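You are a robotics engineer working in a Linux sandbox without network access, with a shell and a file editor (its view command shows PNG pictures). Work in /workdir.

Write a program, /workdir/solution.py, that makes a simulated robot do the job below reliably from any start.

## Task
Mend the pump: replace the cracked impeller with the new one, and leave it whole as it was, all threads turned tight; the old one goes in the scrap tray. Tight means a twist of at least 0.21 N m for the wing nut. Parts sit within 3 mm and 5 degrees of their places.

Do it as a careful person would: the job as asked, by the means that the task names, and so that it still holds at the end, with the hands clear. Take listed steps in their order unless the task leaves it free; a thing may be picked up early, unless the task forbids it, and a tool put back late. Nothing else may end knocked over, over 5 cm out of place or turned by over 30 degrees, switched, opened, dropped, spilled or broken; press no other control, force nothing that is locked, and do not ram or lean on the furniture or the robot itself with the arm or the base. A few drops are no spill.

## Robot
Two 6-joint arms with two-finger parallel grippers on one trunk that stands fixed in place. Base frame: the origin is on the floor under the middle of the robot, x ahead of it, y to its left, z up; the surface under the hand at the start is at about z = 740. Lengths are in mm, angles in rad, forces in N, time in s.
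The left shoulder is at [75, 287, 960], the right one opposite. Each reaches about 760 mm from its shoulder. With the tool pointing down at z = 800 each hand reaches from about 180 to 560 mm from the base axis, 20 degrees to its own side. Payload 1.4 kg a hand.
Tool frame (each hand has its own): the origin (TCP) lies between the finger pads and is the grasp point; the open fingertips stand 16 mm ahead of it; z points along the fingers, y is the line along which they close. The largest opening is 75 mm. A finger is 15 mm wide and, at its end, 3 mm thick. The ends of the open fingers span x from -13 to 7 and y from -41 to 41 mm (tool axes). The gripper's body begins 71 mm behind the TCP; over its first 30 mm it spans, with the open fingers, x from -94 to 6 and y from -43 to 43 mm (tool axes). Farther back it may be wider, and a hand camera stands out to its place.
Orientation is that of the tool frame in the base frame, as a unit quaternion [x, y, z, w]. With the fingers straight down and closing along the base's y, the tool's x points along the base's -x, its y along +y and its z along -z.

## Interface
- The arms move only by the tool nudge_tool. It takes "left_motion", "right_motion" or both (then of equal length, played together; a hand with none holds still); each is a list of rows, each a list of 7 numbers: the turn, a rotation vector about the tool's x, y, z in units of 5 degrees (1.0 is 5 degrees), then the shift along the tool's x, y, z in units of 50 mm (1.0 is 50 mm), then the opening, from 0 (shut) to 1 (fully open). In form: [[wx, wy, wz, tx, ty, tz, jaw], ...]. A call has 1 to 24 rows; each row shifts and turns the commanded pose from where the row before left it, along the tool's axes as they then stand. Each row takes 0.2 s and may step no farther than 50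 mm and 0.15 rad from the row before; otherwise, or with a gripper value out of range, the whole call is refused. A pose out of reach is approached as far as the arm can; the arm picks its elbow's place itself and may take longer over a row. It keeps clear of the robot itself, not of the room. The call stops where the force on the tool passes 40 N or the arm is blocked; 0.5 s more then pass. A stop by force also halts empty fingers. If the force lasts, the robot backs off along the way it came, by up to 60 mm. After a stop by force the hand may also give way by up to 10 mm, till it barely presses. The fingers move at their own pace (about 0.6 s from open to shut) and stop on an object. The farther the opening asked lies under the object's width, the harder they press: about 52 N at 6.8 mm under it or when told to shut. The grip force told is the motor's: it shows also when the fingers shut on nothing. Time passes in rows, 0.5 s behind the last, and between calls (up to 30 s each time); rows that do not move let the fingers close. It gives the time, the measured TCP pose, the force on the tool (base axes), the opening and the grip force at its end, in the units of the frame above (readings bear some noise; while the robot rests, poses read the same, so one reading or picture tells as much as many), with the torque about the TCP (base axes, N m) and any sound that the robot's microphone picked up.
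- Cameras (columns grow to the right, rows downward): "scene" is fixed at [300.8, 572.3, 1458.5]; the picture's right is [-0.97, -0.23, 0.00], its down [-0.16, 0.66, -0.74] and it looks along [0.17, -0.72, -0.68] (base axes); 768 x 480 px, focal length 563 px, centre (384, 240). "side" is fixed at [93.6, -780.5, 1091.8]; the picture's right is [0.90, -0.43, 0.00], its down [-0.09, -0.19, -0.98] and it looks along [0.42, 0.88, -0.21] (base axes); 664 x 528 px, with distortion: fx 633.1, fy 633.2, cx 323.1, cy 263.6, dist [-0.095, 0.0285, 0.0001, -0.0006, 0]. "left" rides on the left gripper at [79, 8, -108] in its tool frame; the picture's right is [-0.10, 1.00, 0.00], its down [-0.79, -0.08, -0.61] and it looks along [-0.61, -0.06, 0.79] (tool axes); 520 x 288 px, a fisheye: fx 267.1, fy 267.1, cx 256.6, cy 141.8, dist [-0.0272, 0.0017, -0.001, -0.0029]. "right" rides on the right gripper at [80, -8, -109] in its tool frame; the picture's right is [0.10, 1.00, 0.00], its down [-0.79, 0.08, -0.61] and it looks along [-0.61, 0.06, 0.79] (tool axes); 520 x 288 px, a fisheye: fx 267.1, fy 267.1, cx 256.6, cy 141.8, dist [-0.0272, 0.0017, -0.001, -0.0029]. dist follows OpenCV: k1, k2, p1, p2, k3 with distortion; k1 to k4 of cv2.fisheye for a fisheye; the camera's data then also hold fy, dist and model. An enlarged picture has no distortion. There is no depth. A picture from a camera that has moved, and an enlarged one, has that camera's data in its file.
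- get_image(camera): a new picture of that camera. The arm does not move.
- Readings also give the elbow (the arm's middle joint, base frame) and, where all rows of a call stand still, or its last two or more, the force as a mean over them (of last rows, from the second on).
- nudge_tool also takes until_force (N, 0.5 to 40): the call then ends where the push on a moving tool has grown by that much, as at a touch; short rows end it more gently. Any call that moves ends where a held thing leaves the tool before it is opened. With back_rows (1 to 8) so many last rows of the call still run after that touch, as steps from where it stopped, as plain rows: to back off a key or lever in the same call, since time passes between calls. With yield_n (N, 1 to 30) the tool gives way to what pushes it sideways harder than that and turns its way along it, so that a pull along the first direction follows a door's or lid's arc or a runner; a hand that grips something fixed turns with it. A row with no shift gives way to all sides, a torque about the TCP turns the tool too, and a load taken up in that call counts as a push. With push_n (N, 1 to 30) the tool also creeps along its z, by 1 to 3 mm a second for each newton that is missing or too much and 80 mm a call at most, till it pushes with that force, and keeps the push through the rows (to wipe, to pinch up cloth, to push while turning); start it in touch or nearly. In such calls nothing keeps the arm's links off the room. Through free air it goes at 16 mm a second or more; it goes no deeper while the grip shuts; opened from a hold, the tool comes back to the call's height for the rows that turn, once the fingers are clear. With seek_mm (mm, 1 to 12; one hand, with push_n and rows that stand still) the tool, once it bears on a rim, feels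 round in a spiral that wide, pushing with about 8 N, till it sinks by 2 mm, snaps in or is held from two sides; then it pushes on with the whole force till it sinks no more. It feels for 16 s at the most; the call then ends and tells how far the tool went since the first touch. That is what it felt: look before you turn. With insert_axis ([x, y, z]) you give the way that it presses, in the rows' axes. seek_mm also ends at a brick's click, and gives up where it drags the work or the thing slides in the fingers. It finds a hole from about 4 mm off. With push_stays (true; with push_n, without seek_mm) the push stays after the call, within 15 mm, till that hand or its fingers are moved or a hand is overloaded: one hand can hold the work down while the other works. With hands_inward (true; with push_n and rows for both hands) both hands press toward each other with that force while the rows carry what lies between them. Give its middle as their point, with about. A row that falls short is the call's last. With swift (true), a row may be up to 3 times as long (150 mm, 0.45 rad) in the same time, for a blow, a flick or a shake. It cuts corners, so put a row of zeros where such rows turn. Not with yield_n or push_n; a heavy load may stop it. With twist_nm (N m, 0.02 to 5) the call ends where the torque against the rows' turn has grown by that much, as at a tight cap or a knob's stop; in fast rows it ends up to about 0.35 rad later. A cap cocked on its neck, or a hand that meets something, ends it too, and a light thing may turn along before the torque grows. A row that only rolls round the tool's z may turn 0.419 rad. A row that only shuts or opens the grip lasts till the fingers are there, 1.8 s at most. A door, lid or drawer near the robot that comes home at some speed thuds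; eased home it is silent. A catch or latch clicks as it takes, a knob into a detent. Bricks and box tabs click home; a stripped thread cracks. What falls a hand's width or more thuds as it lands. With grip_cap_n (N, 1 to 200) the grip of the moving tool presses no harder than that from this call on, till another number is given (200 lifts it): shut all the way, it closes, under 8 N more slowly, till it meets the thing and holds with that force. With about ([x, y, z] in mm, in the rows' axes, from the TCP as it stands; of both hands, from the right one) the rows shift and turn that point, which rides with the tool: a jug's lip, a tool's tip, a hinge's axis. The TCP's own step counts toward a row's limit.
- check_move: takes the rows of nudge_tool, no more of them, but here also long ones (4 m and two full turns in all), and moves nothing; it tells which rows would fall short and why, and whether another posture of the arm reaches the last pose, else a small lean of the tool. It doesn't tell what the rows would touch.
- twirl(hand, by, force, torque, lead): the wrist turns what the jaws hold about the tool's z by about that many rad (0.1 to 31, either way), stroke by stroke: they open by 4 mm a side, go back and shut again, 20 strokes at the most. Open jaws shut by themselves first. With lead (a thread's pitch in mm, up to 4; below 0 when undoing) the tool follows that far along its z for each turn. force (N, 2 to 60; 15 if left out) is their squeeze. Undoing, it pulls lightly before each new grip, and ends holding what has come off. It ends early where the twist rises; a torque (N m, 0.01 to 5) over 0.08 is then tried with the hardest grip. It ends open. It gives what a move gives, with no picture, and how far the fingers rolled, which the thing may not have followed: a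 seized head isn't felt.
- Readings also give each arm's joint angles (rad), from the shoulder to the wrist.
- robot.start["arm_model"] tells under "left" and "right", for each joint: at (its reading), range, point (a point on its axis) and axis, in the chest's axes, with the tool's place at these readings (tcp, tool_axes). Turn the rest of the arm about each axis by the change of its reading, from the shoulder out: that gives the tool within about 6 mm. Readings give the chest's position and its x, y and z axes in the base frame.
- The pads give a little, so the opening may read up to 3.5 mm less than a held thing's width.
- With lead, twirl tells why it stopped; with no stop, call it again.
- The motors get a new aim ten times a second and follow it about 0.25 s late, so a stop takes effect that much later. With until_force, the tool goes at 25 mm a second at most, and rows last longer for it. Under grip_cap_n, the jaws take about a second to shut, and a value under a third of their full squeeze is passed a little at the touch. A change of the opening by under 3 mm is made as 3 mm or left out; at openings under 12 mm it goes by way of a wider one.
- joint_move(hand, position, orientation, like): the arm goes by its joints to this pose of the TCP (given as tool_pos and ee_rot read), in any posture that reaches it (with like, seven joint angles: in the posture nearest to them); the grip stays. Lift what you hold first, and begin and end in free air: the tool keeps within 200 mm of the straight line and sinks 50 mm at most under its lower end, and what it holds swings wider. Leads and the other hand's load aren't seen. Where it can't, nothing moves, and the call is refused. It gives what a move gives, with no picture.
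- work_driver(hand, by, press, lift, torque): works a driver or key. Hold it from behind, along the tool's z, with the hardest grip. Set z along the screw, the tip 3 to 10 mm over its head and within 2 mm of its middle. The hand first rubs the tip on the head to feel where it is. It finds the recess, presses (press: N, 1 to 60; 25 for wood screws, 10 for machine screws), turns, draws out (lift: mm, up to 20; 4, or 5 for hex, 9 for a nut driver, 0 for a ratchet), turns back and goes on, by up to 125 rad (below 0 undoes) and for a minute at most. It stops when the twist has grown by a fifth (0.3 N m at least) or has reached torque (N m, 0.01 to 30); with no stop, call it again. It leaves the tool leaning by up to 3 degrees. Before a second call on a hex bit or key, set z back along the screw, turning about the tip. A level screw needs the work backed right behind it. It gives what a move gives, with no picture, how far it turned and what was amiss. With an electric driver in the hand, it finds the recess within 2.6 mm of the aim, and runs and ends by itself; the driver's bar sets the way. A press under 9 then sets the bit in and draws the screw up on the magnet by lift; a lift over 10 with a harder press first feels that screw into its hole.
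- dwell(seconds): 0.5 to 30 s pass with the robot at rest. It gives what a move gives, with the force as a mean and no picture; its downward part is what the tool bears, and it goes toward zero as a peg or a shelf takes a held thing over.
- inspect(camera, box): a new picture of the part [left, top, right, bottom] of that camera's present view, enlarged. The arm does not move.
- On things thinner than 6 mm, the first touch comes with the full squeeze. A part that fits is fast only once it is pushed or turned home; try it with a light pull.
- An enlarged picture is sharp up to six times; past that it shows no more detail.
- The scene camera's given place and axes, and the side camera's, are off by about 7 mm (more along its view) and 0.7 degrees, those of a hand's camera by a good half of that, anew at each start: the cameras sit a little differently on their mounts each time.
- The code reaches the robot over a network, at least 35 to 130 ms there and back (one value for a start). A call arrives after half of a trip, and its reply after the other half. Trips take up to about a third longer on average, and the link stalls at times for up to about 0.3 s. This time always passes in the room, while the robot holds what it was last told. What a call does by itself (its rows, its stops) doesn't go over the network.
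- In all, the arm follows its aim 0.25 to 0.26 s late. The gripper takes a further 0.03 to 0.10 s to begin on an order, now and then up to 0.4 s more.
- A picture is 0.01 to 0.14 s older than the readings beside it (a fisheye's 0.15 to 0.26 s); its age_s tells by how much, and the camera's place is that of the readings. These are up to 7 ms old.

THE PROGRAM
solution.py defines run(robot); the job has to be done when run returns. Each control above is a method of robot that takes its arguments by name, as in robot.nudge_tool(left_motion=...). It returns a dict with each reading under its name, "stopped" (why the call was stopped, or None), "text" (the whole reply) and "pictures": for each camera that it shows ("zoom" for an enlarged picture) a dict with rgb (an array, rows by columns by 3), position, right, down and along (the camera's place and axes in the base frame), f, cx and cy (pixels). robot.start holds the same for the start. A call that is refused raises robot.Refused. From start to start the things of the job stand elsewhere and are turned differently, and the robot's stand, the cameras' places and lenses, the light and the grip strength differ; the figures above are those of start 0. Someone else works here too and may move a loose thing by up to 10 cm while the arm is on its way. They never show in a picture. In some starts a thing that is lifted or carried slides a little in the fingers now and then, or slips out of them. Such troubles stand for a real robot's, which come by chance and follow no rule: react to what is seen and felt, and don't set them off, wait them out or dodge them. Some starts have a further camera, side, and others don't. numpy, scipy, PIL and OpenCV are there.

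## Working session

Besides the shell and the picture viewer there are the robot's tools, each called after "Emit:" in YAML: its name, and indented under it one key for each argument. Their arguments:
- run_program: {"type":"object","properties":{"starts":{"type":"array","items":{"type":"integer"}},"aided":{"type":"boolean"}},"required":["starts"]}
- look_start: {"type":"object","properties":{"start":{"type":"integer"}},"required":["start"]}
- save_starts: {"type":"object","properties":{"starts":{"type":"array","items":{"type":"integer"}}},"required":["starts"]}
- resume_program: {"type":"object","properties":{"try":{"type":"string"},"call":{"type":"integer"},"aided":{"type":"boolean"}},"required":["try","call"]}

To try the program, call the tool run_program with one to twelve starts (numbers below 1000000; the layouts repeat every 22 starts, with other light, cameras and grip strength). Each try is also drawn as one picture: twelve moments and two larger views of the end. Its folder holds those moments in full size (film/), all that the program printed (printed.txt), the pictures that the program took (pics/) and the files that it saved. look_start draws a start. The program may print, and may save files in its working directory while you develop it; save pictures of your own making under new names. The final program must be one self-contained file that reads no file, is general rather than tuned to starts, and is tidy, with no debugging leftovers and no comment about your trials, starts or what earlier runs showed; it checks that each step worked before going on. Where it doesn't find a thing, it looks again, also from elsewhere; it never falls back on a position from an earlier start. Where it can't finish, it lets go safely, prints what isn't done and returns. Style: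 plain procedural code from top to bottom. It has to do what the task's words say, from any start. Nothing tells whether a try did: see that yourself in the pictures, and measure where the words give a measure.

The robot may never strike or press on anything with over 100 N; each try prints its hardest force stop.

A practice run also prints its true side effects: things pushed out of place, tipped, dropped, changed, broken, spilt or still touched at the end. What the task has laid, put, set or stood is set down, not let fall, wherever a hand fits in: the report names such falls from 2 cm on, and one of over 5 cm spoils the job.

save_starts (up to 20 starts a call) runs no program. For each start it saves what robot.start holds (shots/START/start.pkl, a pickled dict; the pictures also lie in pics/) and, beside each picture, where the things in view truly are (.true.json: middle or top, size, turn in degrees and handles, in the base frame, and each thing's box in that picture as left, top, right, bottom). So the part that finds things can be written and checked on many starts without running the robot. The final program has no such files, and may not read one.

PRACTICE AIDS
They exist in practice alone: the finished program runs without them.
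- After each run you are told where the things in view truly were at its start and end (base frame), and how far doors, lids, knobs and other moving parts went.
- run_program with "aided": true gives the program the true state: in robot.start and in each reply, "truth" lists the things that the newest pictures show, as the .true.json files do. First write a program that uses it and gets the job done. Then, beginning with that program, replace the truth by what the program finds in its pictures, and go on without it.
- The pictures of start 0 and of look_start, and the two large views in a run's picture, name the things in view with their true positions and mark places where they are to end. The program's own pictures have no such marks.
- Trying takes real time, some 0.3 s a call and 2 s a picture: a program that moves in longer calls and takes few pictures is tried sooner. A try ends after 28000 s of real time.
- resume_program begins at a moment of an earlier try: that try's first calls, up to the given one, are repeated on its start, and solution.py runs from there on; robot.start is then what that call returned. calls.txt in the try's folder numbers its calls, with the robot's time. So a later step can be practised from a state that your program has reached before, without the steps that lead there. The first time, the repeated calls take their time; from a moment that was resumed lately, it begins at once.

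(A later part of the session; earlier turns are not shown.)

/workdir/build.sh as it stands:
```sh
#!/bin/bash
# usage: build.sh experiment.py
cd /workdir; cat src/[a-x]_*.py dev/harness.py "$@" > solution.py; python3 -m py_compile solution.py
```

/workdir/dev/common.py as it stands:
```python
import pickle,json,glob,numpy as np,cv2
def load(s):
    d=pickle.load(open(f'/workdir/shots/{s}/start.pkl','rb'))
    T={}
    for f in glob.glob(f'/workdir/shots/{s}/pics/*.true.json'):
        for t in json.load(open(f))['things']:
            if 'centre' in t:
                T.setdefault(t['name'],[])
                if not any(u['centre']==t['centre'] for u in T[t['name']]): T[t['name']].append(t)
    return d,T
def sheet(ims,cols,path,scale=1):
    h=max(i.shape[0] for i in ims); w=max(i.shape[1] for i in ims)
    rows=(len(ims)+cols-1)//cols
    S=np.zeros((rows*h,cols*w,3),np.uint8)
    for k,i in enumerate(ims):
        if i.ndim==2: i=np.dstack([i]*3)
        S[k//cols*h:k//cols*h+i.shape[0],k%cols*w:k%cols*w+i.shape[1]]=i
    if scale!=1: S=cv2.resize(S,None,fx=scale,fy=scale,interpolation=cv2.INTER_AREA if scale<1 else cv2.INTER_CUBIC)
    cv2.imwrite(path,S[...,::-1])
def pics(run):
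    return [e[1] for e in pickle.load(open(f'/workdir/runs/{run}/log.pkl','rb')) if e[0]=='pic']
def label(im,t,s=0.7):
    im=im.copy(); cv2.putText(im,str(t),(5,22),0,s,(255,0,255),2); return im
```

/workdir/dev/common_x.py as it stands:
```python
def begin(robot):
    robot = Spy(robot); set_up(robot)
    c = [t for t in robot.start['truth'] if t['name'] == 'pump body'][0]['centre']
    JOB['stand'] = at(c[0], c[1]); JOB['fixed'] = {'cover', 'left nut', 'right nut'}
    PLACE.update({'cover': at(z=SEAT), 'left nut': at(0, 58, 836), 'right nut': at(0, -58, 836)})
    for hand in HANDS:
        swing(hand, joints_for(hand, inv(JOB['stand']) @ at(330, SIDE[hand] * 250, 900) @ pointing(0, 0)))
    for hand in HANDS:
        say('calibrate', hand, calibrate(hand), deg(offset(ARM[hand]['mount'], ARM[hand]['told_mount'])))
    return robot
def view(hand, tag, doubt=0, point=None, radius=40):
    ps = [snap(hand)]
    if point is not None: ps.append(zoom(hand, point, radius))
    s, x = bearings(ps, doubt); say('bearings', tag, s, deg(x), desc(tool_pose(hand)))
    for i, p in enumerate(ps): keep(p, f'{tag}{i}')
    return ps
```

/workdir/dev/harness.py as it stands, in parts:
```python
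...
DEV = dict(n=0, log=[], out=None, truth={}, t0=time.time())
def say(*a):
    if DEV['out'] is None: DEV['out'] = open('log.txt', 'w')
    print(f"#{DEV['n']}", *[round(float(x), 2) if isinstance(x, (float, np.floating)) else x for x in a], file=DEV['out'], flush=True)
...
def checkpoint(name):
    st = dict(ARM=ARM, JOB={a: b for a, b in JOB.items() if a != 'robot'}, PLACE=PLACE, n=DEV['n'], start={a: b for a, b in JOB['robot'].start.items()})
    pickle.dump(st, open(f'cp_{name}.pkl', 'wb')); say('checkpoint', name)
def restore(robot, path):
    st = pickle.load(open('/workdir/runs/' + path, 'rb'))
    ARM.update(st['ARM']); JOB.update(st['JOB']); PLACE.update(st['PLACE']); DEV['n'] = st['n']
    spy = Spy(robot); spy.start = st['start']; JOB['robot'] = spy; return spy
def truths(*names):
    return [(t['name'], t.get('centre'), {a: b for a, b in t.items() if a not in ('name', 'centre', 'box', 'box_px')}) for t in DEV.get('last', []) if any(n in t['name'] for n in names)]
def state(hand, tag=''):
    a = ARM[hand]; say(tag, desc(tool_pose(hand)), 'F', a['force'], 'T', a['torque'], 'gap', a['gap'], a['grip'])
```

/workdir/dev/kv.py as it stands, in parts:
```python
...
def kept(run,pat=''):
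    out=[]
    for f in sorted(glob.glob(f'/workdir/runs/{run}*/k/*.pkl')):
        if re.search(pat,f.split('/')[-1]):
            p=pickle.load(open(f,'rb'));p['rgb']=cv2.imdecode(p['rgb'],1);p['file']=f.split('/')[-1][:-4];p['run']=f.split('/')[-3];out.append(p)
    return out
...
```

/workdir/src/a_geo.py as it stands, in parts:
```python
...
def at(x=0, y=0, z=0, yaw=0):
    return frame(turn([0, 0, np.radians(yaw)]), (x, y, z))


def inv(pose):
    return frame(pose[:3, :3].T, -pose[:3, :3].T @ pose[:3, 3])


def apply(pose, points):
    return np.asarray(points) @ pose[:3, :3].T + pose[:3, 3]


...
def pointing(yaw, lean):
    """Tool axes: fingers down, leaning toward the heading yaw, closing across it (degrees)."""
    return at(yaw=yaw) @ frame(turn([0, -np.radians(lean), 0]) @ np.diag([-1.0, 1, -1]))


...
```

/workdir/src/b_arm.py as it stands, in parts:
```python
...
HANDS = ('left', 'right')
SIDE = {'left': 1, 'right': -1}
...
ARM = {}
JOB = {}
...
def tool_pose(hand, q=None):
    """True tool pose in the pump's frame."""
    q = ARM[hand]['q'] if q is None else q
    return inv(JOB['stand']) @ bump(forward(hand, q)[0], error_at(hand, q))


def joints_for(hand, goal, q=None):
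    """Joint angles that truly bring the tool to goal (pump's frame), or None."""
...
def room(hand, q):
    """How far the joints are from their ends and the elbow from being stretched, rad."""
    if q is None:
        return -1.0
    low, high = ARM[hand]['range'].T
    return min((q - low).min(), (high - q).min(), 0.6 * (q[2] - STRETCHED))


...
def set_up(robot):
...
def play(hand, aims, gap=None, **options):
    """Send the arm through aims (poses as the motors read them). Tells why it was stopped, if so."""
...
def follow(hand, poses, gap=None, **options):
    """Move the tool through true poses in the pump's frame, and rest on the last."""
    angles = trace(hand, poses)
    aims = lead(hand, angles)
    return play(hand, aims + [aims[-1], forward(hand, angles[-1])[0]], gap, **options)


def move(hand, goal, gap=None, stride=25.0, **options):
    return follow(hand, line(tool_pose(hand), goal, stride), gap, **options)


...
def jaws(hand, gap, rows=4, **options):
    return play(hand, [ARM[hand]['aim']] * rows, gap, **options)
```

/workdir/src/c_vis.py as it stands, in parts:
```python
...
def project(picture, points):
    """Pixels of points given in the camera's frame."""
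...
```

View /workdir/v/a.png

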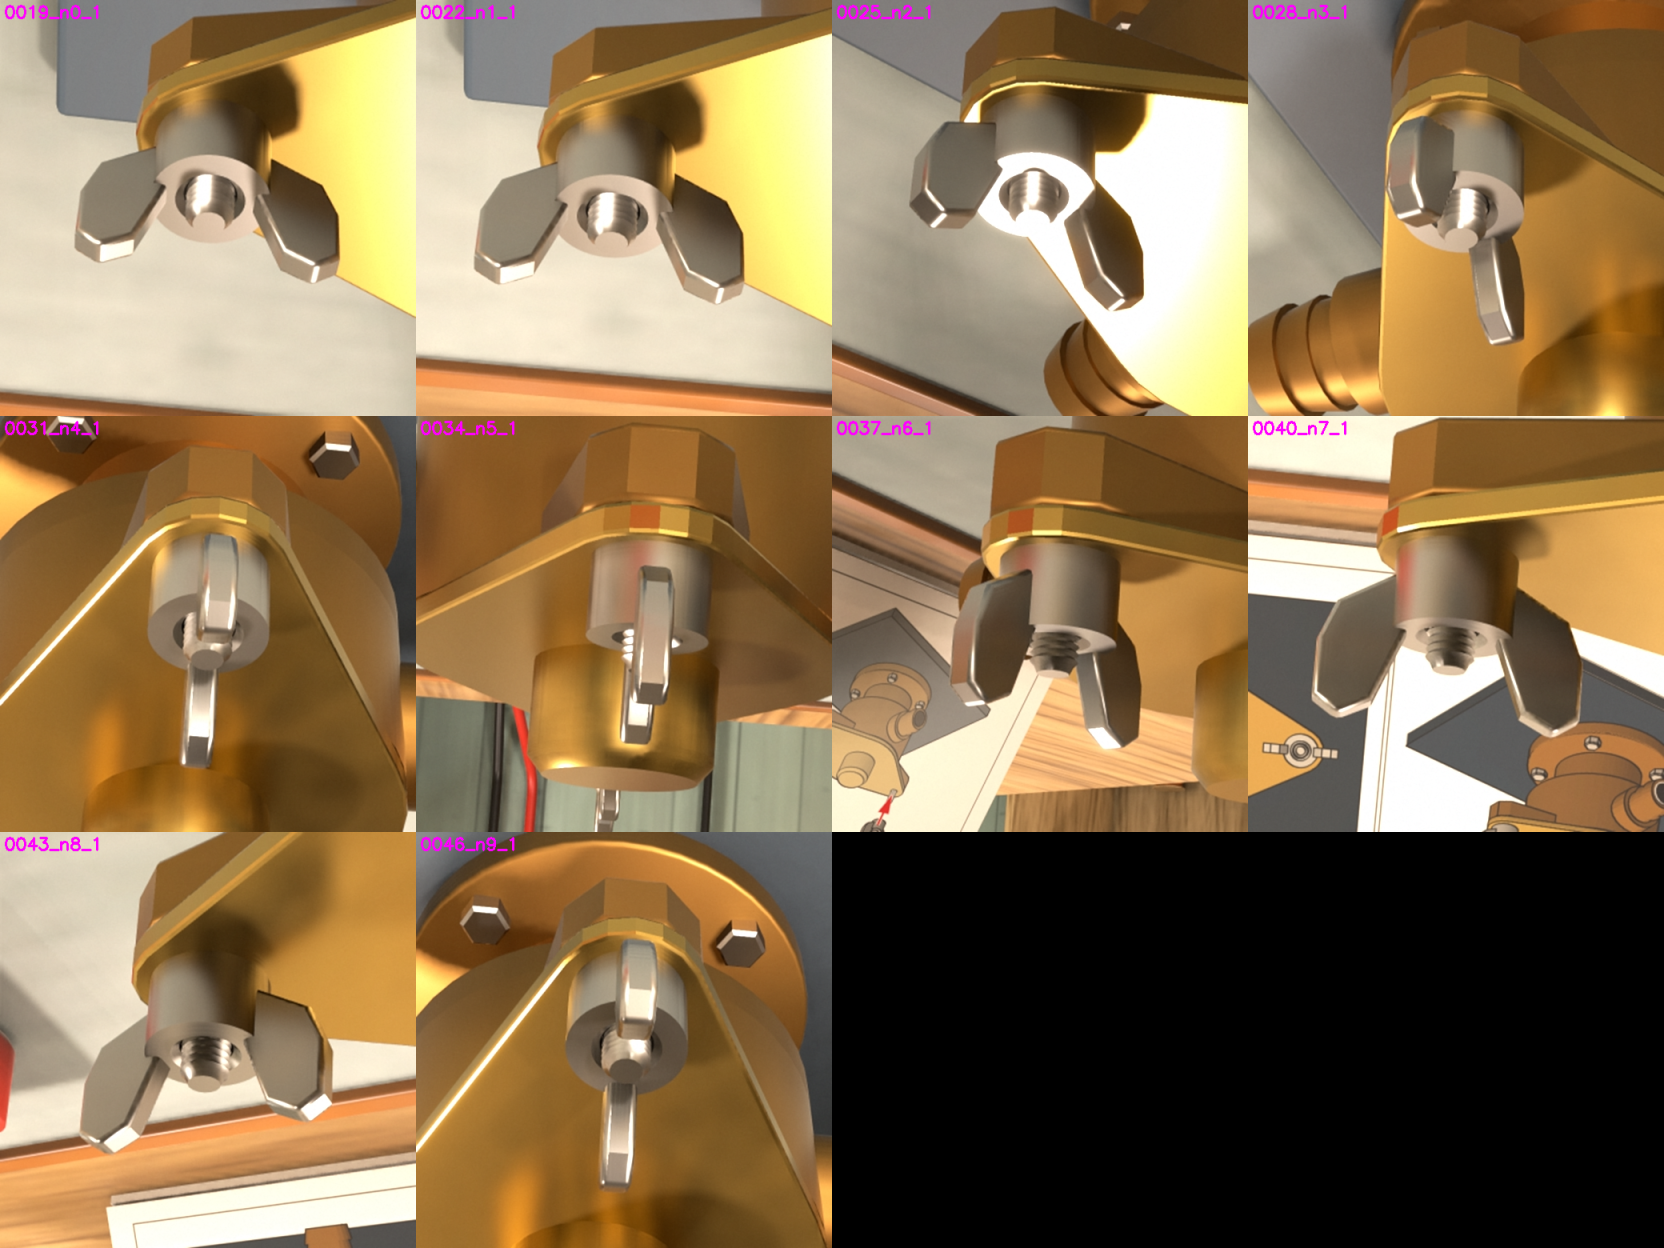

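```bash
cd /workdir/dev; cat > r1.py <<'EOF'
from kv import *
from common import load
d,T=load(0)
class R: start=d
set_up(R)
def interval(h,P,lean):
    sh=np.array([60,SIDE[h]*300]);az=np.degrees(np.arctan2(*(P[:2]-sh)[::-1]))
    best=(0,0,0)
    for y0 in (0,-60,60):
        q0=joints_for(h,at(*P)@pointing(az+y0,lean),np.array([np.radians(az),.7,1.2,1.,1.57,np.radians(y0)*-1]))
        if room(h,q0)<.05: continue
        e=[]
        for s in(-1,1):
            q=q0;y=az+y0
            while 1:
                q=joints_for(h,at(*P)@pointing(y+5*s,lean),q)
                if room(h,q)<.05: break
                y+=5*s
            e.append(y)
        best=max(best,(int(e[1]-e[0]),int(e[0]-az),int(e[1]-az)))
    return best
for r in (380,410,440,470,490,510,530,550):
  for z in (850,865):
    print(r,z,[(l,)+interval('right',np.array([60+r,-300,z]),l) for l in (0,5,10,15,20,25,30,40)])
for x,y in((405,-100),(405,-50),(405,50),(455,-100),(455,-50),(455,0),(505,100)):
    print(x,y,[[int(np.hypot(x-60,y+s-SIDE[h]*300)) for h in HANDS] for s in(58,0,-58)],'tray',[int(np.hypot(x+10,y-230-SIDE[h]*300)) for h in HANDS])
EOF
python3 r1.py
```

```text
380 850 [(0, 240, -120, 120), (5, 230, -115, 115), (10, 230, -115, 115), (15, 220, -110, 110), (20, 220, -110, 110), (25, 210, -105, 105), (30, 210, -105, 105), (40, 190, -95, 95)]
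380 865 [(0, 240, -120, 120), (5, 230, -115, 115), (10, 230, -115, 115), (15, 220, -110, 110), (20, 220, -110, 110), (25, 210, -105, 105), (30, 210, -105, 105), (40, 190, -95, 95)]
410 850 [(0, 240, -120, 120), (5, 230, -115, 115), (10, 230, -115, 115), (15, 220, -110, 110), (20, 220, -110, 110), (25, 210, -105, 105), (30, 210, -105, 105), (40, 200, -100, 100)]
410 865 [(0, 240, -120, 120), (5, 230, -115, 115), (10, 230, -115, 115), (15, 220, -110, 110), (20, 220, -110, 110), (25, 210, -105, 105), (30, 210, -105, 105), (40, 200, -100, 100)]
440 850 [(0, 240, -120, 120), (5, 230, -115, 115), (10, 230, -115, 115), (15, 220, -110, 110), (20, 220, -110, 110), (25, 210, -105, 105), (30, 210, -105, 105), (40, 200, -100, 100)]
440 865 [(0, 240, -120, 120), (5, 230, -115, 115), (10, 230, -115, 115), (15, 220, -110, 110), (20, 220, -110, 110), (25, 210, -105, 105), (30, 210, -105, 105), (40, 200, -100, 100)]
470 850 [(0, 235, -115, 120), (5, 230, -115, 115), (10, 230, -115, 115), (15, 220, -110, 110), (20, 220, -110, 110), (25, 210, -105, 105), (30, 200, -100, 100), (40, 190, -95, 95)]
470 865 [(0, 95, 25, 120), (5, 230, -115, 115), (10, 230, -115, 115), (15, 220, -110, 110), (20, 220, -110, 110), (25, 210, -105, 105), (30, 200, -100, 100), (40, 180, -90, 90)]
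490 850 [(0, 60, 55, 115), (5, 230, -115, 115), (10, 230, -115, 115), (15, 220, -110, 110), (20, 210, -105, 105), (25, 200, -100, 100), (30, 190, -95, 95), (40, 180, -90, 90)]
490 865 [(0, 0, 0, 0), (5, 110, 5, 115), (10, 230, -115, 115), (15, 220, -110, 110), (20, 200, -100, 100), (25, 190, -95, 95), (30, 180, -90, 90), (40, 170, -85, 85)]
510 850 [(0, 0, 0, 0), (5, 0, 0, 0), (10, 225, -115, 110), (15, 190, -95, 95), (20, 180, -90, 90), (25, 180, -90, 90), (30, 170, -85, 85), (40, 170, -85, 85)]
510 865 [(0, 0, 0, 0), (5, 0, 0, 0), (10, 160, -80, 80), (15, 170, -85, 85), (20, 170, -85, 85), (25, 170, -85, 85), (30, 170, -85, 85), (40, 160, -80, 80)]
530 850 [(0, 0, 0, 0), (5, 0, 0, 0), (10, 0, 0, 0), (15, 90, -45, 45), (20, 140, -70, 70), (25, 150, -75, 75), (30, 150, -75, 75), (40, 160, -80, 80)]
530 865 [(0, 0, 0, 0), (5, 0, 0, 0), (10, 0, 0, 0), (15, 50, -25, 25), (20, 120, -60, 60), (25, 140, -70, 70), (30, 150, -75, 75), (40, 150, -75, 75)]
550 850 [(0, 0, 0, 0), (5, 0, 0, 0), (10, 0, 0, 0), (15, 0, 0, 0), (20, 70, -35, 35), (25, 110, -55, 55), (30, 130, -65, 65), (40, 140, -70, 70)]
550 865 [(0, 0, 0, 0), (5, 0, 0, 0), (10, 0, 0, 0), (15, 0, 0, 0), (20, 50, -25, 25), (25, 100, -50, 50), (30, 120, -60, 60), (40, 140, -70, 70)]
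405 -100 [[485, 430], [528, 398], [573, 373]] tray [754, 416]
405 -50 [[451, 462], [491, 426], [534, 394]] tray [713, 415]
405 50 [[394, 534], [426, 491], [462, 451]] tray [634, 432]
455 -100 [[522, 471], [562, 442], [604, 419]] tray [783, 465]
455 -50 [[491, 500], [527, 467], [567, 439]] tray [743, 465]
455 0 [[463, 533], [496, 496], [533, 463]] tray [705, 470]
505 100 [[467, 638], [487, 598], [514, 561]] tray [670, 542]
```

```bash
cd /workdir; tail -3 runs/008_start0/calls.txt | cut -c1-200; cat > dev/e5.py <<'EOF'
def run(robot):
    robot = restore(robot, '008_start0/cp_a.pkl'); DEV['verbose'] = 1
    h = 'right'
    def grasp(yaw, rise=0, back=0): return at(0, -58, 836 + 15 + rise) @ pointing(yaw, 15) @ at(2, 0, -7 - back)
    move(h, grasp(0, 0, 30), 44); view(h, 'pre', 0)
    JOB['fixed'] = {'cover', 'left nut'}
    move(h, grasp(0)); view(h, 'at', 0, [0, -58, 848], 30)
    move(h, grasp(0)); state(h)
    y0 = 0; rise = 0
    for i in range(6):
        jaws(h, 0, 3); state(h, 'shut')
        if i == 0: view(h, 'shut', 0, [0, -58, 848], 30)
        if i == 0:
            for y in (3, 6, 10, 15, 25): follow(h, [grasp(y)]); state(h, 'turn')
            y0 = 25
        follow(h, [grasp(y, rise) for y in np.linspace(y0, 130, 25)[1:]]); state(h, 'turned')
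        view(h, f's{i}_', 0, [0, -58, 848], 30); say(truths('wing nut'))
        jaws(h, 44, 2); state(h, 'open')
        follow(h, [grasp(y, rise) for y in np.linspace(130, -50, 23)[1:]]); y0 = -50; state(h, 'back')
        view(h, f'b{i}_', 0, [0, -58, 848], 30); say(truths('wing nut'))
    checkpoint('a')
EOF
./build.sh dev/common_x.py dev/e5.py
```

```text
45 47.3 s get_image
46 47.4 s inspect
47 50.4 s nudge_tool
```

Emit:
resume_program:
  try: "008_start0"
  call: 47
  aided: true

```text
start 0: the program ran to its end; ended at 159 s after 73 calls; force stops 0; side effects: none; picture: runs/009_start0/film.png
truly, at the start (base frame, mm): new impeller middle [436.0, 197.0, 774.0], turned -101.0 degrees; pump cover middle [455.0, -50.0, 843.0], turned -90.0 degrees; wing nut middle [455.0, 8.0, 846.0], turned -90.0 degrees; wing nut middle [455.0, -108.0, 846.0], turned -90.0 degrees; scrap tray top [525.0, -280.0, 756.0], turned -90.0 degrees; pump body middle [455.0, -50.0, 801.0], turned -90.0 degrees; pump work board middle [455.0, -50.0, 750.0], turned -90.0 degrees; scrap tray middle [525.0, -280.0, 764.0], turned -90.0 degrees
truly, at the end (base frame, mm): new impeller middle [436.0, 197.0, 774.0], turned -101.0 degrees; pump cover middle [455.0, -50.0, 844.0], turned -90.0 degrees; wing nut middle [455.0, 8.0, 846.0], turned -90.0 degrees; wing nut middle [455.0, -108.0, 849.0], turned -145.0 degrees; scrap tray top [525.0, -280.0, 756.0], turned -90.0 degrees; pump body middle [455.0, -50.0, 801.0], turned -90.0 degrees; pump work board middle [455.0, -50.0, 750.0], turned -90.0 degrees; scrap tray middle [525.0, -280.0, 764.0], turned -90.0 degrees; pump leaflet middle [779.0, -47.0, 873.0], turned -90.0 degrees; lamp work board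 middle [450.0, -50.0, 516.0], turned -90.0 degrees
```

```bash
cd /workdir; grep -v nudge_tool runs/009_start0/log.txt | sed "s/'size.*'yaw'/yaw/; s/  */ /g" | cut -c1-230; cd dev; python3 -c "
from kv import *
P=kept('009','(at|shut|s[015]_|b[05]_)1');sheet([label(p['rgb'],p['file']) for p in P],4,'../v/a.png',.7)"
```

```text
#49 bearings pre 0.61 [ 0.52 -0.66 -1.06 0.3 -0.48 0.08] [-12.9 -57.8 887.8] yaw 0.4 tilt 14.9
#52 bearings at 0.66 [ 0.31 -1.28 -0.62 0.11 -0.46 -0.02] [ -6.6 -57. 857.8] yaw 0.3 tilt 14.5
#53 [ -4.6 -57.5 855.8] yaw 0.2 tilt 14.8 F [-3.7 -1.6 -1.3] T [ 0.06 -0.09 0.01] gap 44.1 0.1
#54 shut [ -4.8 -57.6 856. ] yaw 0.1 tilt 15.0 F [-2.5 -0.7 -0.6] T [-0.04 -0.05 -0.05] gap 30.8 52.4
#56 bearings shut 0.67 [-0.05 0.4 -0.1 0.14 -0.26 0.05] [ -4.7 -57.7 856.2] yaw 0.1 tilt 15.0
#57 turn [ -5. -57.5 856.1] yaw 2.1 tilt 14.7 F [-3.7 -1. 0.6] T [ 0.05 -0.08 -0.11] gap 30.8 51.8
#58 turn [ -4.7 -57.9 856.2] yaw 4.8 tilt 14.7 F [-1.5 -0.3 0. ] T [ 0. -0.02 -0.11] gap 30.8 52.2
#59 turn [ -4.7 -58.5 856.6] yaw 9.1 tilt 14.5 F [ 0.2 1.1 -0.2] T [-0.02 -0.05 -0.05] gap 30.8 52.1
#60 turn [ -4.7 -59.1 856.6] yaw 14.3 tilt 14.7 F [1. 0.4 1.4] T [ 0.06 0.06 -0.12] gap 30.8 51.6
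#61 turn [ -4.6 -60.4 856.9] yaw 24.6 tilt 14.6 F [-0.4 -0.3 0.3] T [-0.08 0.01 -0.04] gap 30.8 51.8
#63 turned [ 2.4 -61. 858.9] yaw 129.9 tilt 14.9 F [-1.3 -0.3 1.5] T [ 0.16 -0.15 -0.03] gap 30.8 52.4
#65 bearings s0_ 0.41 [-1.81 0.98 -0.62 0.54 0.53 0.02] [ 3.8 -61.7 859.9] yaw 129.8 tilt 14.2
#65 [('wing nut', [455.0, 8.0, 846.0], {yaw: 39.0, 'tilt': 0, 'foot_top_z': [836.0, 857.0]})]
#66 open [ 3.9 -61.5 859.9] yaw 129.8 tilt 14.2 F [-0.3 0.2 -0.4] T [0.01 0.02 0. ] gap 44.1 0.0
#68 back [ -2.2 -53.7 857.7] yaw -49.8 tilt 14.9 F [-0.3 0.2 0.3] T [0.03 0.01 0.02] gap 44.1 0.1
#70 bearings b0_ 0.53 [-1.42 1.65 2.44 0.29 0.25 0.55] [ -1.5 -55.1 855.8] yaw -50.2 tilt 15.2
#70 [('wing nut', [455.0, 8.0, 846.0], {yaw: 39.0, 'tilt': 0, 'foot_top_z': [836.0, 857.0]})]
#71 shut [ -1.3 -54.8 855.7] yaw -50.2 tilt 15.2 F [ 1. -0.9 -0.6] T [0.16 0.01 0.05] gap 30.8 51.7
#73 turned [ 3.5 -60.9 859.5] yaw 129.7 tilt 14.4 F [1. 0.4 2.1] T [-0.18 0.14 -0.07] gap 30.8 51.6
#75 bearings s1_ 0.65 [ 0.91 -0.31 2.14 -0.39 -0.47 0.1 ] [ 3.1 -60.8 858.2] yaw 129.7 tilt 14.7
#75 [('wing nut', [455.0, 8.0, 846.0], {yaw: -141.0, 'tilt': 0, 'foot_top_z': [837.0, 858.0]})]
#76 open [ 2.6 -61.4 857.2] yaw 129.8 tilt 14.8 F [2.2 1.3 1.2] T [-0.02 0.04 0. ] gap 44.1 0.1
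#78 back [ -0.8 -54.8 857.4] yaw -50.2 tilt 14.8 F [-2.6 -0.6 -0.2] T [ 0.01 -0.06 -0.05] gap 44.1 0.0
#80 bearings b1_ 0.53 [ 0.47 -0.87 0.38 0.1 0.2 0.09] [ -1.1 -54.3 857.3] yaw -50.2 tilt 14.9
#80 [('wing nut', [455.0, 8.0, 846.0], {yaw: -141.0, 'tilt': 0, 'foot_top_z': [837.0, 858.0]})]
#81 shut [ -2. -54.2 857. ] yaw -50.1 tilt 15.0 F [-0.9 0.7 -0.9] T [ 0.07 0.01 -0.02] gap 30.8 51.6
#83 turned [ 3.8 -62. 859.8] yaw 129.5 tilt 13.9 F [-0.3 -1.4 0.4] T [ 0.01 0.01 -0.01] gap 30.8 52.6
#85 bearings s2_ 0.66 [-0.15 -0.01 0.81 -0.18 -0.18 0.15] [ 3.9 -62. 859.4] yaw 129.4 tilt 14.0
#85 [('wing nut', [455.0, 8.0, 846.0], {yaw: 38.0, 'tilt': 0, 'foot_top_z': [837.0, 858.0]})]
#86 open [ 3.5 -61.5 859.3] yaw 129.5 tilt 14.0 F [-0.5 -0.1 0.7] T [-0.06 0. -0.01] gap 44.1 0.1
#88 back [ -1.7 -54.4 857.8] yaw -49.9 tilt 14.7 F [4.6 2.5 0.8] T [-0.1 0.06 -0.04] gap 44.1 0.2
#90 bearings b2_ 0.53 [-0.19 0.17 0.6 0.11 0.05 0.1 ] [ -1.7 -54.5 857.6] yaw -49.9 tilt 14.8
#90 [('wing nut', [455.0, 8.0, 846.0], {yaw: 38.0, 'tilt': 0, 'foot_top_z': [837.0, 858.0]})]
#91 shut [ -2.1 -54.3 857.2] yaw -49.9 tilt 14.9 F [1.2 0.5 0.5] T [ 0. 0.03 -0.01] gap 30.8 51.9
#93 turned [ 3.5 -61.5 859.7] yaw 129.9 tilt 14.3 F [-0.2 -1.1 1.4] T [ 0.08 -0.15 0. ] gap 30.8 52.2
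#95 bearings s3_ 0.67 [ 0.04 0.41 0.65 -0.17 -0.13 0.06] [ 3.4 -61.6 859.5] yaw 129.8 tilt 14.4
#95 [('wing nut', [455.0, 8.0, 846.0], {yaw: -143.0, 'tilt': 0, 'foot_top_z': [838.0, 859.0]})]
#96 open [ 3.2 -61.7 858.1] yaw 129.8 tilt 14.5 F [2.2 0.3 0.2] T [-0.04 0.01 0.01] gap 43.7 0.0
#98 back [ -2.2 -54.5 857.8] yaw -49.9 tilt 15.0 F [-0.6 0.2 -0.9] T [ 0. 0. -0.03] gap 43.7 0.1
#100 bearings b3_ 0.6 [ 1.13 -0.5 -0.69 -0.19 0.08 -0.25] [ -2.4 -54.4 858. ] yaw -49.9 tilt 15.0
#100 [('wing nut', [455.0, 8.0, 846.0], {yaw: -143.0, 'tilt': 0, 'foot_top_z': [838.0, 859.0]})]
#101 shut [ -2.4 -54.2 857.8] yaw -49.9 tilt 15.0 F [-0.7 -0.6 0.7] T [ 0.09 -0.05 0.01] gap 30.8 51.9
#103 turned [ 3. -61.9 860.1] yaw 129.6 tilt 14.3 F [-4.6 -1.1 -0.4] T [ 0.01 -0.08 -0.03] gap 30.8 52.4
#105 bearings s4_ 0.65 [-0.97 0.33 0.06 -0.03 -0.12 0.2 ] [ 3.2 -62. 860.1] yaw 129.5 tilt 14.3
#105 [('wing nut', [455.0, 8.0, 846.0], {yaw: 36.0, 'tilt': 0, 'foot_top_z': [838.0, 859.0]})]
#106 open [ 3.8 -61.7 859.9] yaw 129.5 tilt 14.4 F [-1.2 -0.8 -0.1] T [-0.02 -0.02 -0.06] gap 43.7 0.1
#108 back [ -1.9 -53.1 857.6] yaw -49.9 tilt 14.9 F [ 2.3 1.7 -0.4] T [0.03 0. 0.04] gap 43.7 0.0
#110 bearings b4_ 0.61 [ 0.35 0.29 -0.17 -0.12 -0.03 -0.04] [ -2. -53.2 857.6] yaw -49.9 tilt 14.9
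#110 [('wing nut', [455.0, 8.0, 846.0], {yaw: 36.0, 'tilt': 0, 'foot_top_z': [838.0, 859.0]})]
#111 shut [ -2.2 -54. 857.3] yaw -50.0 tilt 14.8 F [2. 0.6 0.4] T [ 0. -0.05 -0.01] gap 30.8 51.9
#113 turned [ 3.4 -61.9 859.9] yaw 129.8 tilt 14.2 F [-3.7 -2. -0.1] T [ 0.05 -0.13 -0.03] gap 30.8 52.7
#115 bearings s5_ 0.65 [-0.64 0.52 0.5 -0.07 -0.06 0.19] [ 3.5 -62. 859.8] yaw 129.7 tilt 14.2
#115 [('wing nut', [455.0, 8.0, 846.0], {yaw: -145.0, 'tilt': 0, 'foot_top_z': [839.0, 860.0]})]
#116 open [ 3.9 -61.4 859.9] yaw 129.7 tilt 14.2 F [-0.4 -1. 0.2] T [-0.04 0.01 -0.01] gap 44.1 0.1
#118 back [ -2.6 -54.1 858.7] yaw -49.8 tilt 14.9 F [1.3 0.7 1. ] T [-0.01 0.02 0.01] gap 44.1 0.0
#120 bearings b5_ 0.59 [ 0.52 0.28 -0.38 -0.14 0.05 -0.09] [ -2.7 -54.2 858.8] yaw -49.7 tilt 14.9
#120 [('wing nut', [455.0, 8.0, 846.0], {yaw: -145.0, 'tilt': 0, 'foot_top_z': [839.0, 860.0]})]
#120 checkpoint a
```

View /workdir/v/a.png

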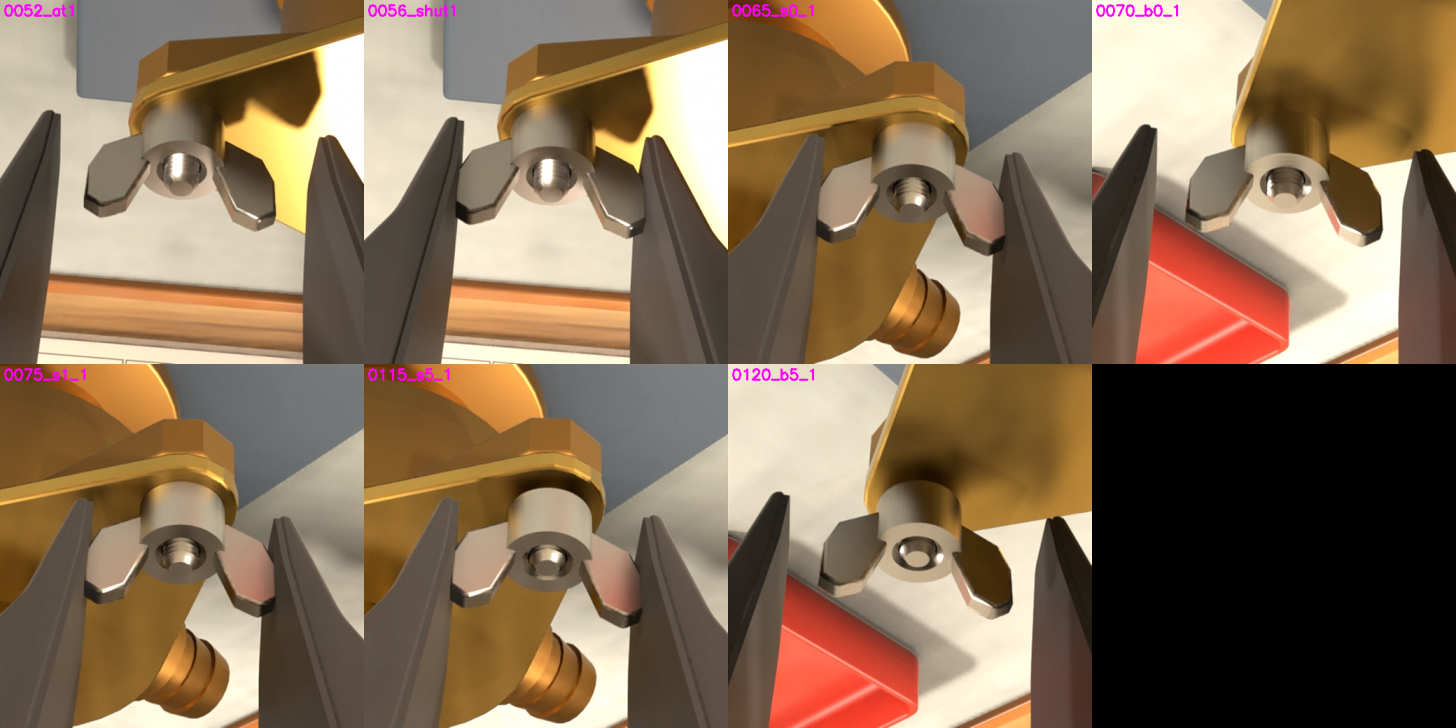

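```bash
cd /workdir; cat > dev/e6.py <<'EOF'
def run(robot):
    robot = restore(robot, '009_start0/cp_a.pkl')
    h = 'right'
    def grasp(yaw, rise=0, back=0): return at(0, -58, 836 + 15 + rise) @ pointing(yaw, 15) @ at(2, 0, -7 - back)
    rise = 2.9; y0 = -55
    for i in range(26):
        move(h, grasp(y0, rise))
        jaws(h, 0, 1)
        follow(h, [grasp(y0 + 181 * t, rise + .5 * t) for t in np.linspace(0, 1, 23)[1:]]); rise += .5; state(h, f'turned {rise:.1f}')
        z0 = tool_pose(h)[2, 3]
        if i % 2 and i > 4 or i > 12:
            aim = ARM[h]['aim']
            play(h, [at(z=d) @ aim for d in (6, 12, 18, 18)]); state(h, 'pulled')
            free = tool_pose(h)[2, 3] - z0 > 6
            view(h, f's{i}_', 0, [0, -58, 848 + rise], 30); say([(t[1], t[2]['yaw'], t[2]['foot_top_z']) for t in truths('wing nut')])
            if free: break
            play(h, [aim, aim])
        jaws(h, 44, 1)
        follow(h, [grasp(y, rise) for y in np.linspace(y0 + 181, y0, 23)[1:]])
    checkpoint('a')
EOF
./build.sh dev/common_x.py dev/e6.py
```

```text
(no output)
```

Emit:
resume_program:
  try: "009_start0"
  call: 120
  aided: true

```text
start 0: the program ran to its end; ended at 286 s after 60 calls; force stops 0; side effects: seapump nut2 is still touched; picture: runs/010_start0/film.png
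truly, at the start (base frame, mm): new impeller middle [436.0, 197.0, 774.0], turned -101.0 degrees; pump cover middle [455.0, -50.0, 843.0], turned -90.0 degrees; wing nut middle [455.0, 8.0, 846.0], turned -90.0 degrees; wing nut middle [455.0, -108.0, 846.0], turned -90.0 degrees; scrap tray top [525.0, -280.0, 756.0], turned -90.0 degrees; pump body middle [455.0, -50.0, 801.0], turned -90.0 degrees; pump work board middle [455.0, -50.0, 750.0], turned -90.0 degrees; scrap tray middle [525.0, -280.0, 764.0], turned -90.0 degrees
truly, at the end (base frame, mm): new impeller middle [436.0, 197.0, 774.0], turned -101.0 degrees; pump cover middle [455.0, -50.0, 844.0], turned -90.0 degrees; wing nut middle [455.0, 8.0, 846.0], turned -90.0 degrees; wing nut middle [453.0, -108.0, 860.0], turned -143.0 degrees; scrap tray top [525.0, -280.0, 756.0], turned -90.0 degrees; pump body middle [455.0, -50.0, 801.0], turned -90.0 degrees; pump work board middle [455.0, -50.0, 750.0], turned -90.0 degrees; scrap tray middle [525.0, -280.0, 764.0], turned -90.0 degrees; pump leaflet middle [779.0, -47.0, 873.0], turned -90.0 degrees; lamp work board middle [450.0, -50.0, 516.0], turned -90.0 degrees
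```

```bash
cd /workdir; grep -v "nudge_tool\|bearings" runs/010_start0/log.txt | sed "s/  */ /g" | cut -c1-230
```

```text
#124 turned 3.4 [ 3.2 -61.3 862.9] yaw 125.9 tilt 14.3 F [ 0.3 -0.2 0.6] T [ 0.05 -0.17 0. ] gap 30.8 51.5
#131 turned 3.9 [ 3.9 -61.8 864. ] yaw 125.8 tilt 14.2 F [4.1 1.5 1.7] T [-0.02 0. -0.04] gap 30.8 51.7
#138 turned 4.4 [ 3.7 -61.5 863.1] yaw 125.9 tilt 14.1 F [4.6 0.8 1.8] T [ 0.02 -0.07 0.02] gap 30.8 51.7
#145 turned 4.9 [ 4.5 -62.7 861.9] yaw 125.8 tilt 13.6 F [ 0.6 0.1 -0.9] T [ 0.1 -0.17 -0.03] gap 30.8 52.0
#152 turned 5.4 [ 3.7 -62. 862.7] yaw 125.7 tilt 13.9 F [-0.1 -1.3 -0.5] T [ 0.27 -0.25 -0.04] gap 30.8 51.7
#159 turned 5.9 [ 3.8 -63.3 862.9] yaw 125.6 tilt 13.6 F [-4.1 -2.1 0.1] T [ 0.03 -0.18 -0.02] gap 30.8 51.8
#160 pulled [ 2.9 -63. 864.1] yaw 125.9 tilt 13.7 F [-7.3 -4. -9.2] T [ 0.11 -0.43 -0.05] gap 30.8 51.7
#162 [([455.0, 8.0, 846.0], -90.0, [836.0, 857.0]), ([455.0, -108.0, 852.0], -144.0, [842.0, 863.0])]
#170 turned 6.4 [ 4.2 -61.4 865. ] yaw 125.7 tilt 14.1 F [2.5 0.1 1.8] T [ 0.05 0.04 -0.01] gap 30.8 52.2
#177 turned 6.9 [ 5. -61.8 864.9] yaw 125.9 tilt 13.8 F [5.1 2.3 2.4] T [ 0.04 0.09 -0.05] gap 30.8 51.5
#178 pulled [ 2. -62.5 872.3] yaw 126.0 tilt 14.0 F [-1.2 -1.2 -1. ] T [ 0. -0.1 0. ] gap 30.8 51.8
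#180 [([455.0, 8.0, 846.0], -90.0, [836.0, 857.0]), ([453.0, -108.0, 860.0], -143.0, [849.0, 871.0])]
#180 checkpoint a
```

```bash
cd /workdir/dev; cat > m1.py <<'EOF'
from kv import *
def ortho(p,O,U,V,ru,rv,s=20):
    u=np.arange(*ru,1/s);v=np.arange(rv[1],rv[0],-1/s);P=np.array(O)+u[None,:,None]*np.array(U)+v[:,None,None]*np.array(V)
    px=project(p,apply(inv(p['pose']),P)).astype(np.float32);im=cv2.remap(p['rgb'],px[...,0],px[...,1],cv2.INTER_CUBIC)
    for a in range(int(ru[0]),int(ru[1])+1):
        for b in range(int(rv[0]),int(rv[1])+1):
            if a%2==0 and b%2==0: cv2.circle(im,(int((a-ru[0])*s),int((rv[1]-b)*s)),2 if a%10==0 or b%10==0 else 1,(255,0,0) if a%10==0 or b%10==0 else (0,0,255),-1)
    return im
if __name__=='__main__':
    P=kept('008',r'n[0757]_1')
    ims=[ortho(p,[-1.6,-58,836],[0,1,0],[0,0,1],(-20,20),(-6,24)) for p in (P[0],P[2])]+[ortho(P[1],[0,-74,836],[1,0,0],[0,0,1],(-20,20),(-6,24)),ortho(P[0],[0,-58,846.1],[0,1,0],[1,0,0],(-20,20),(-15,15))]
    sheet(ims,2,'../v/a.png')
EOF
python3 m1.py
```

```text
(no output)
```

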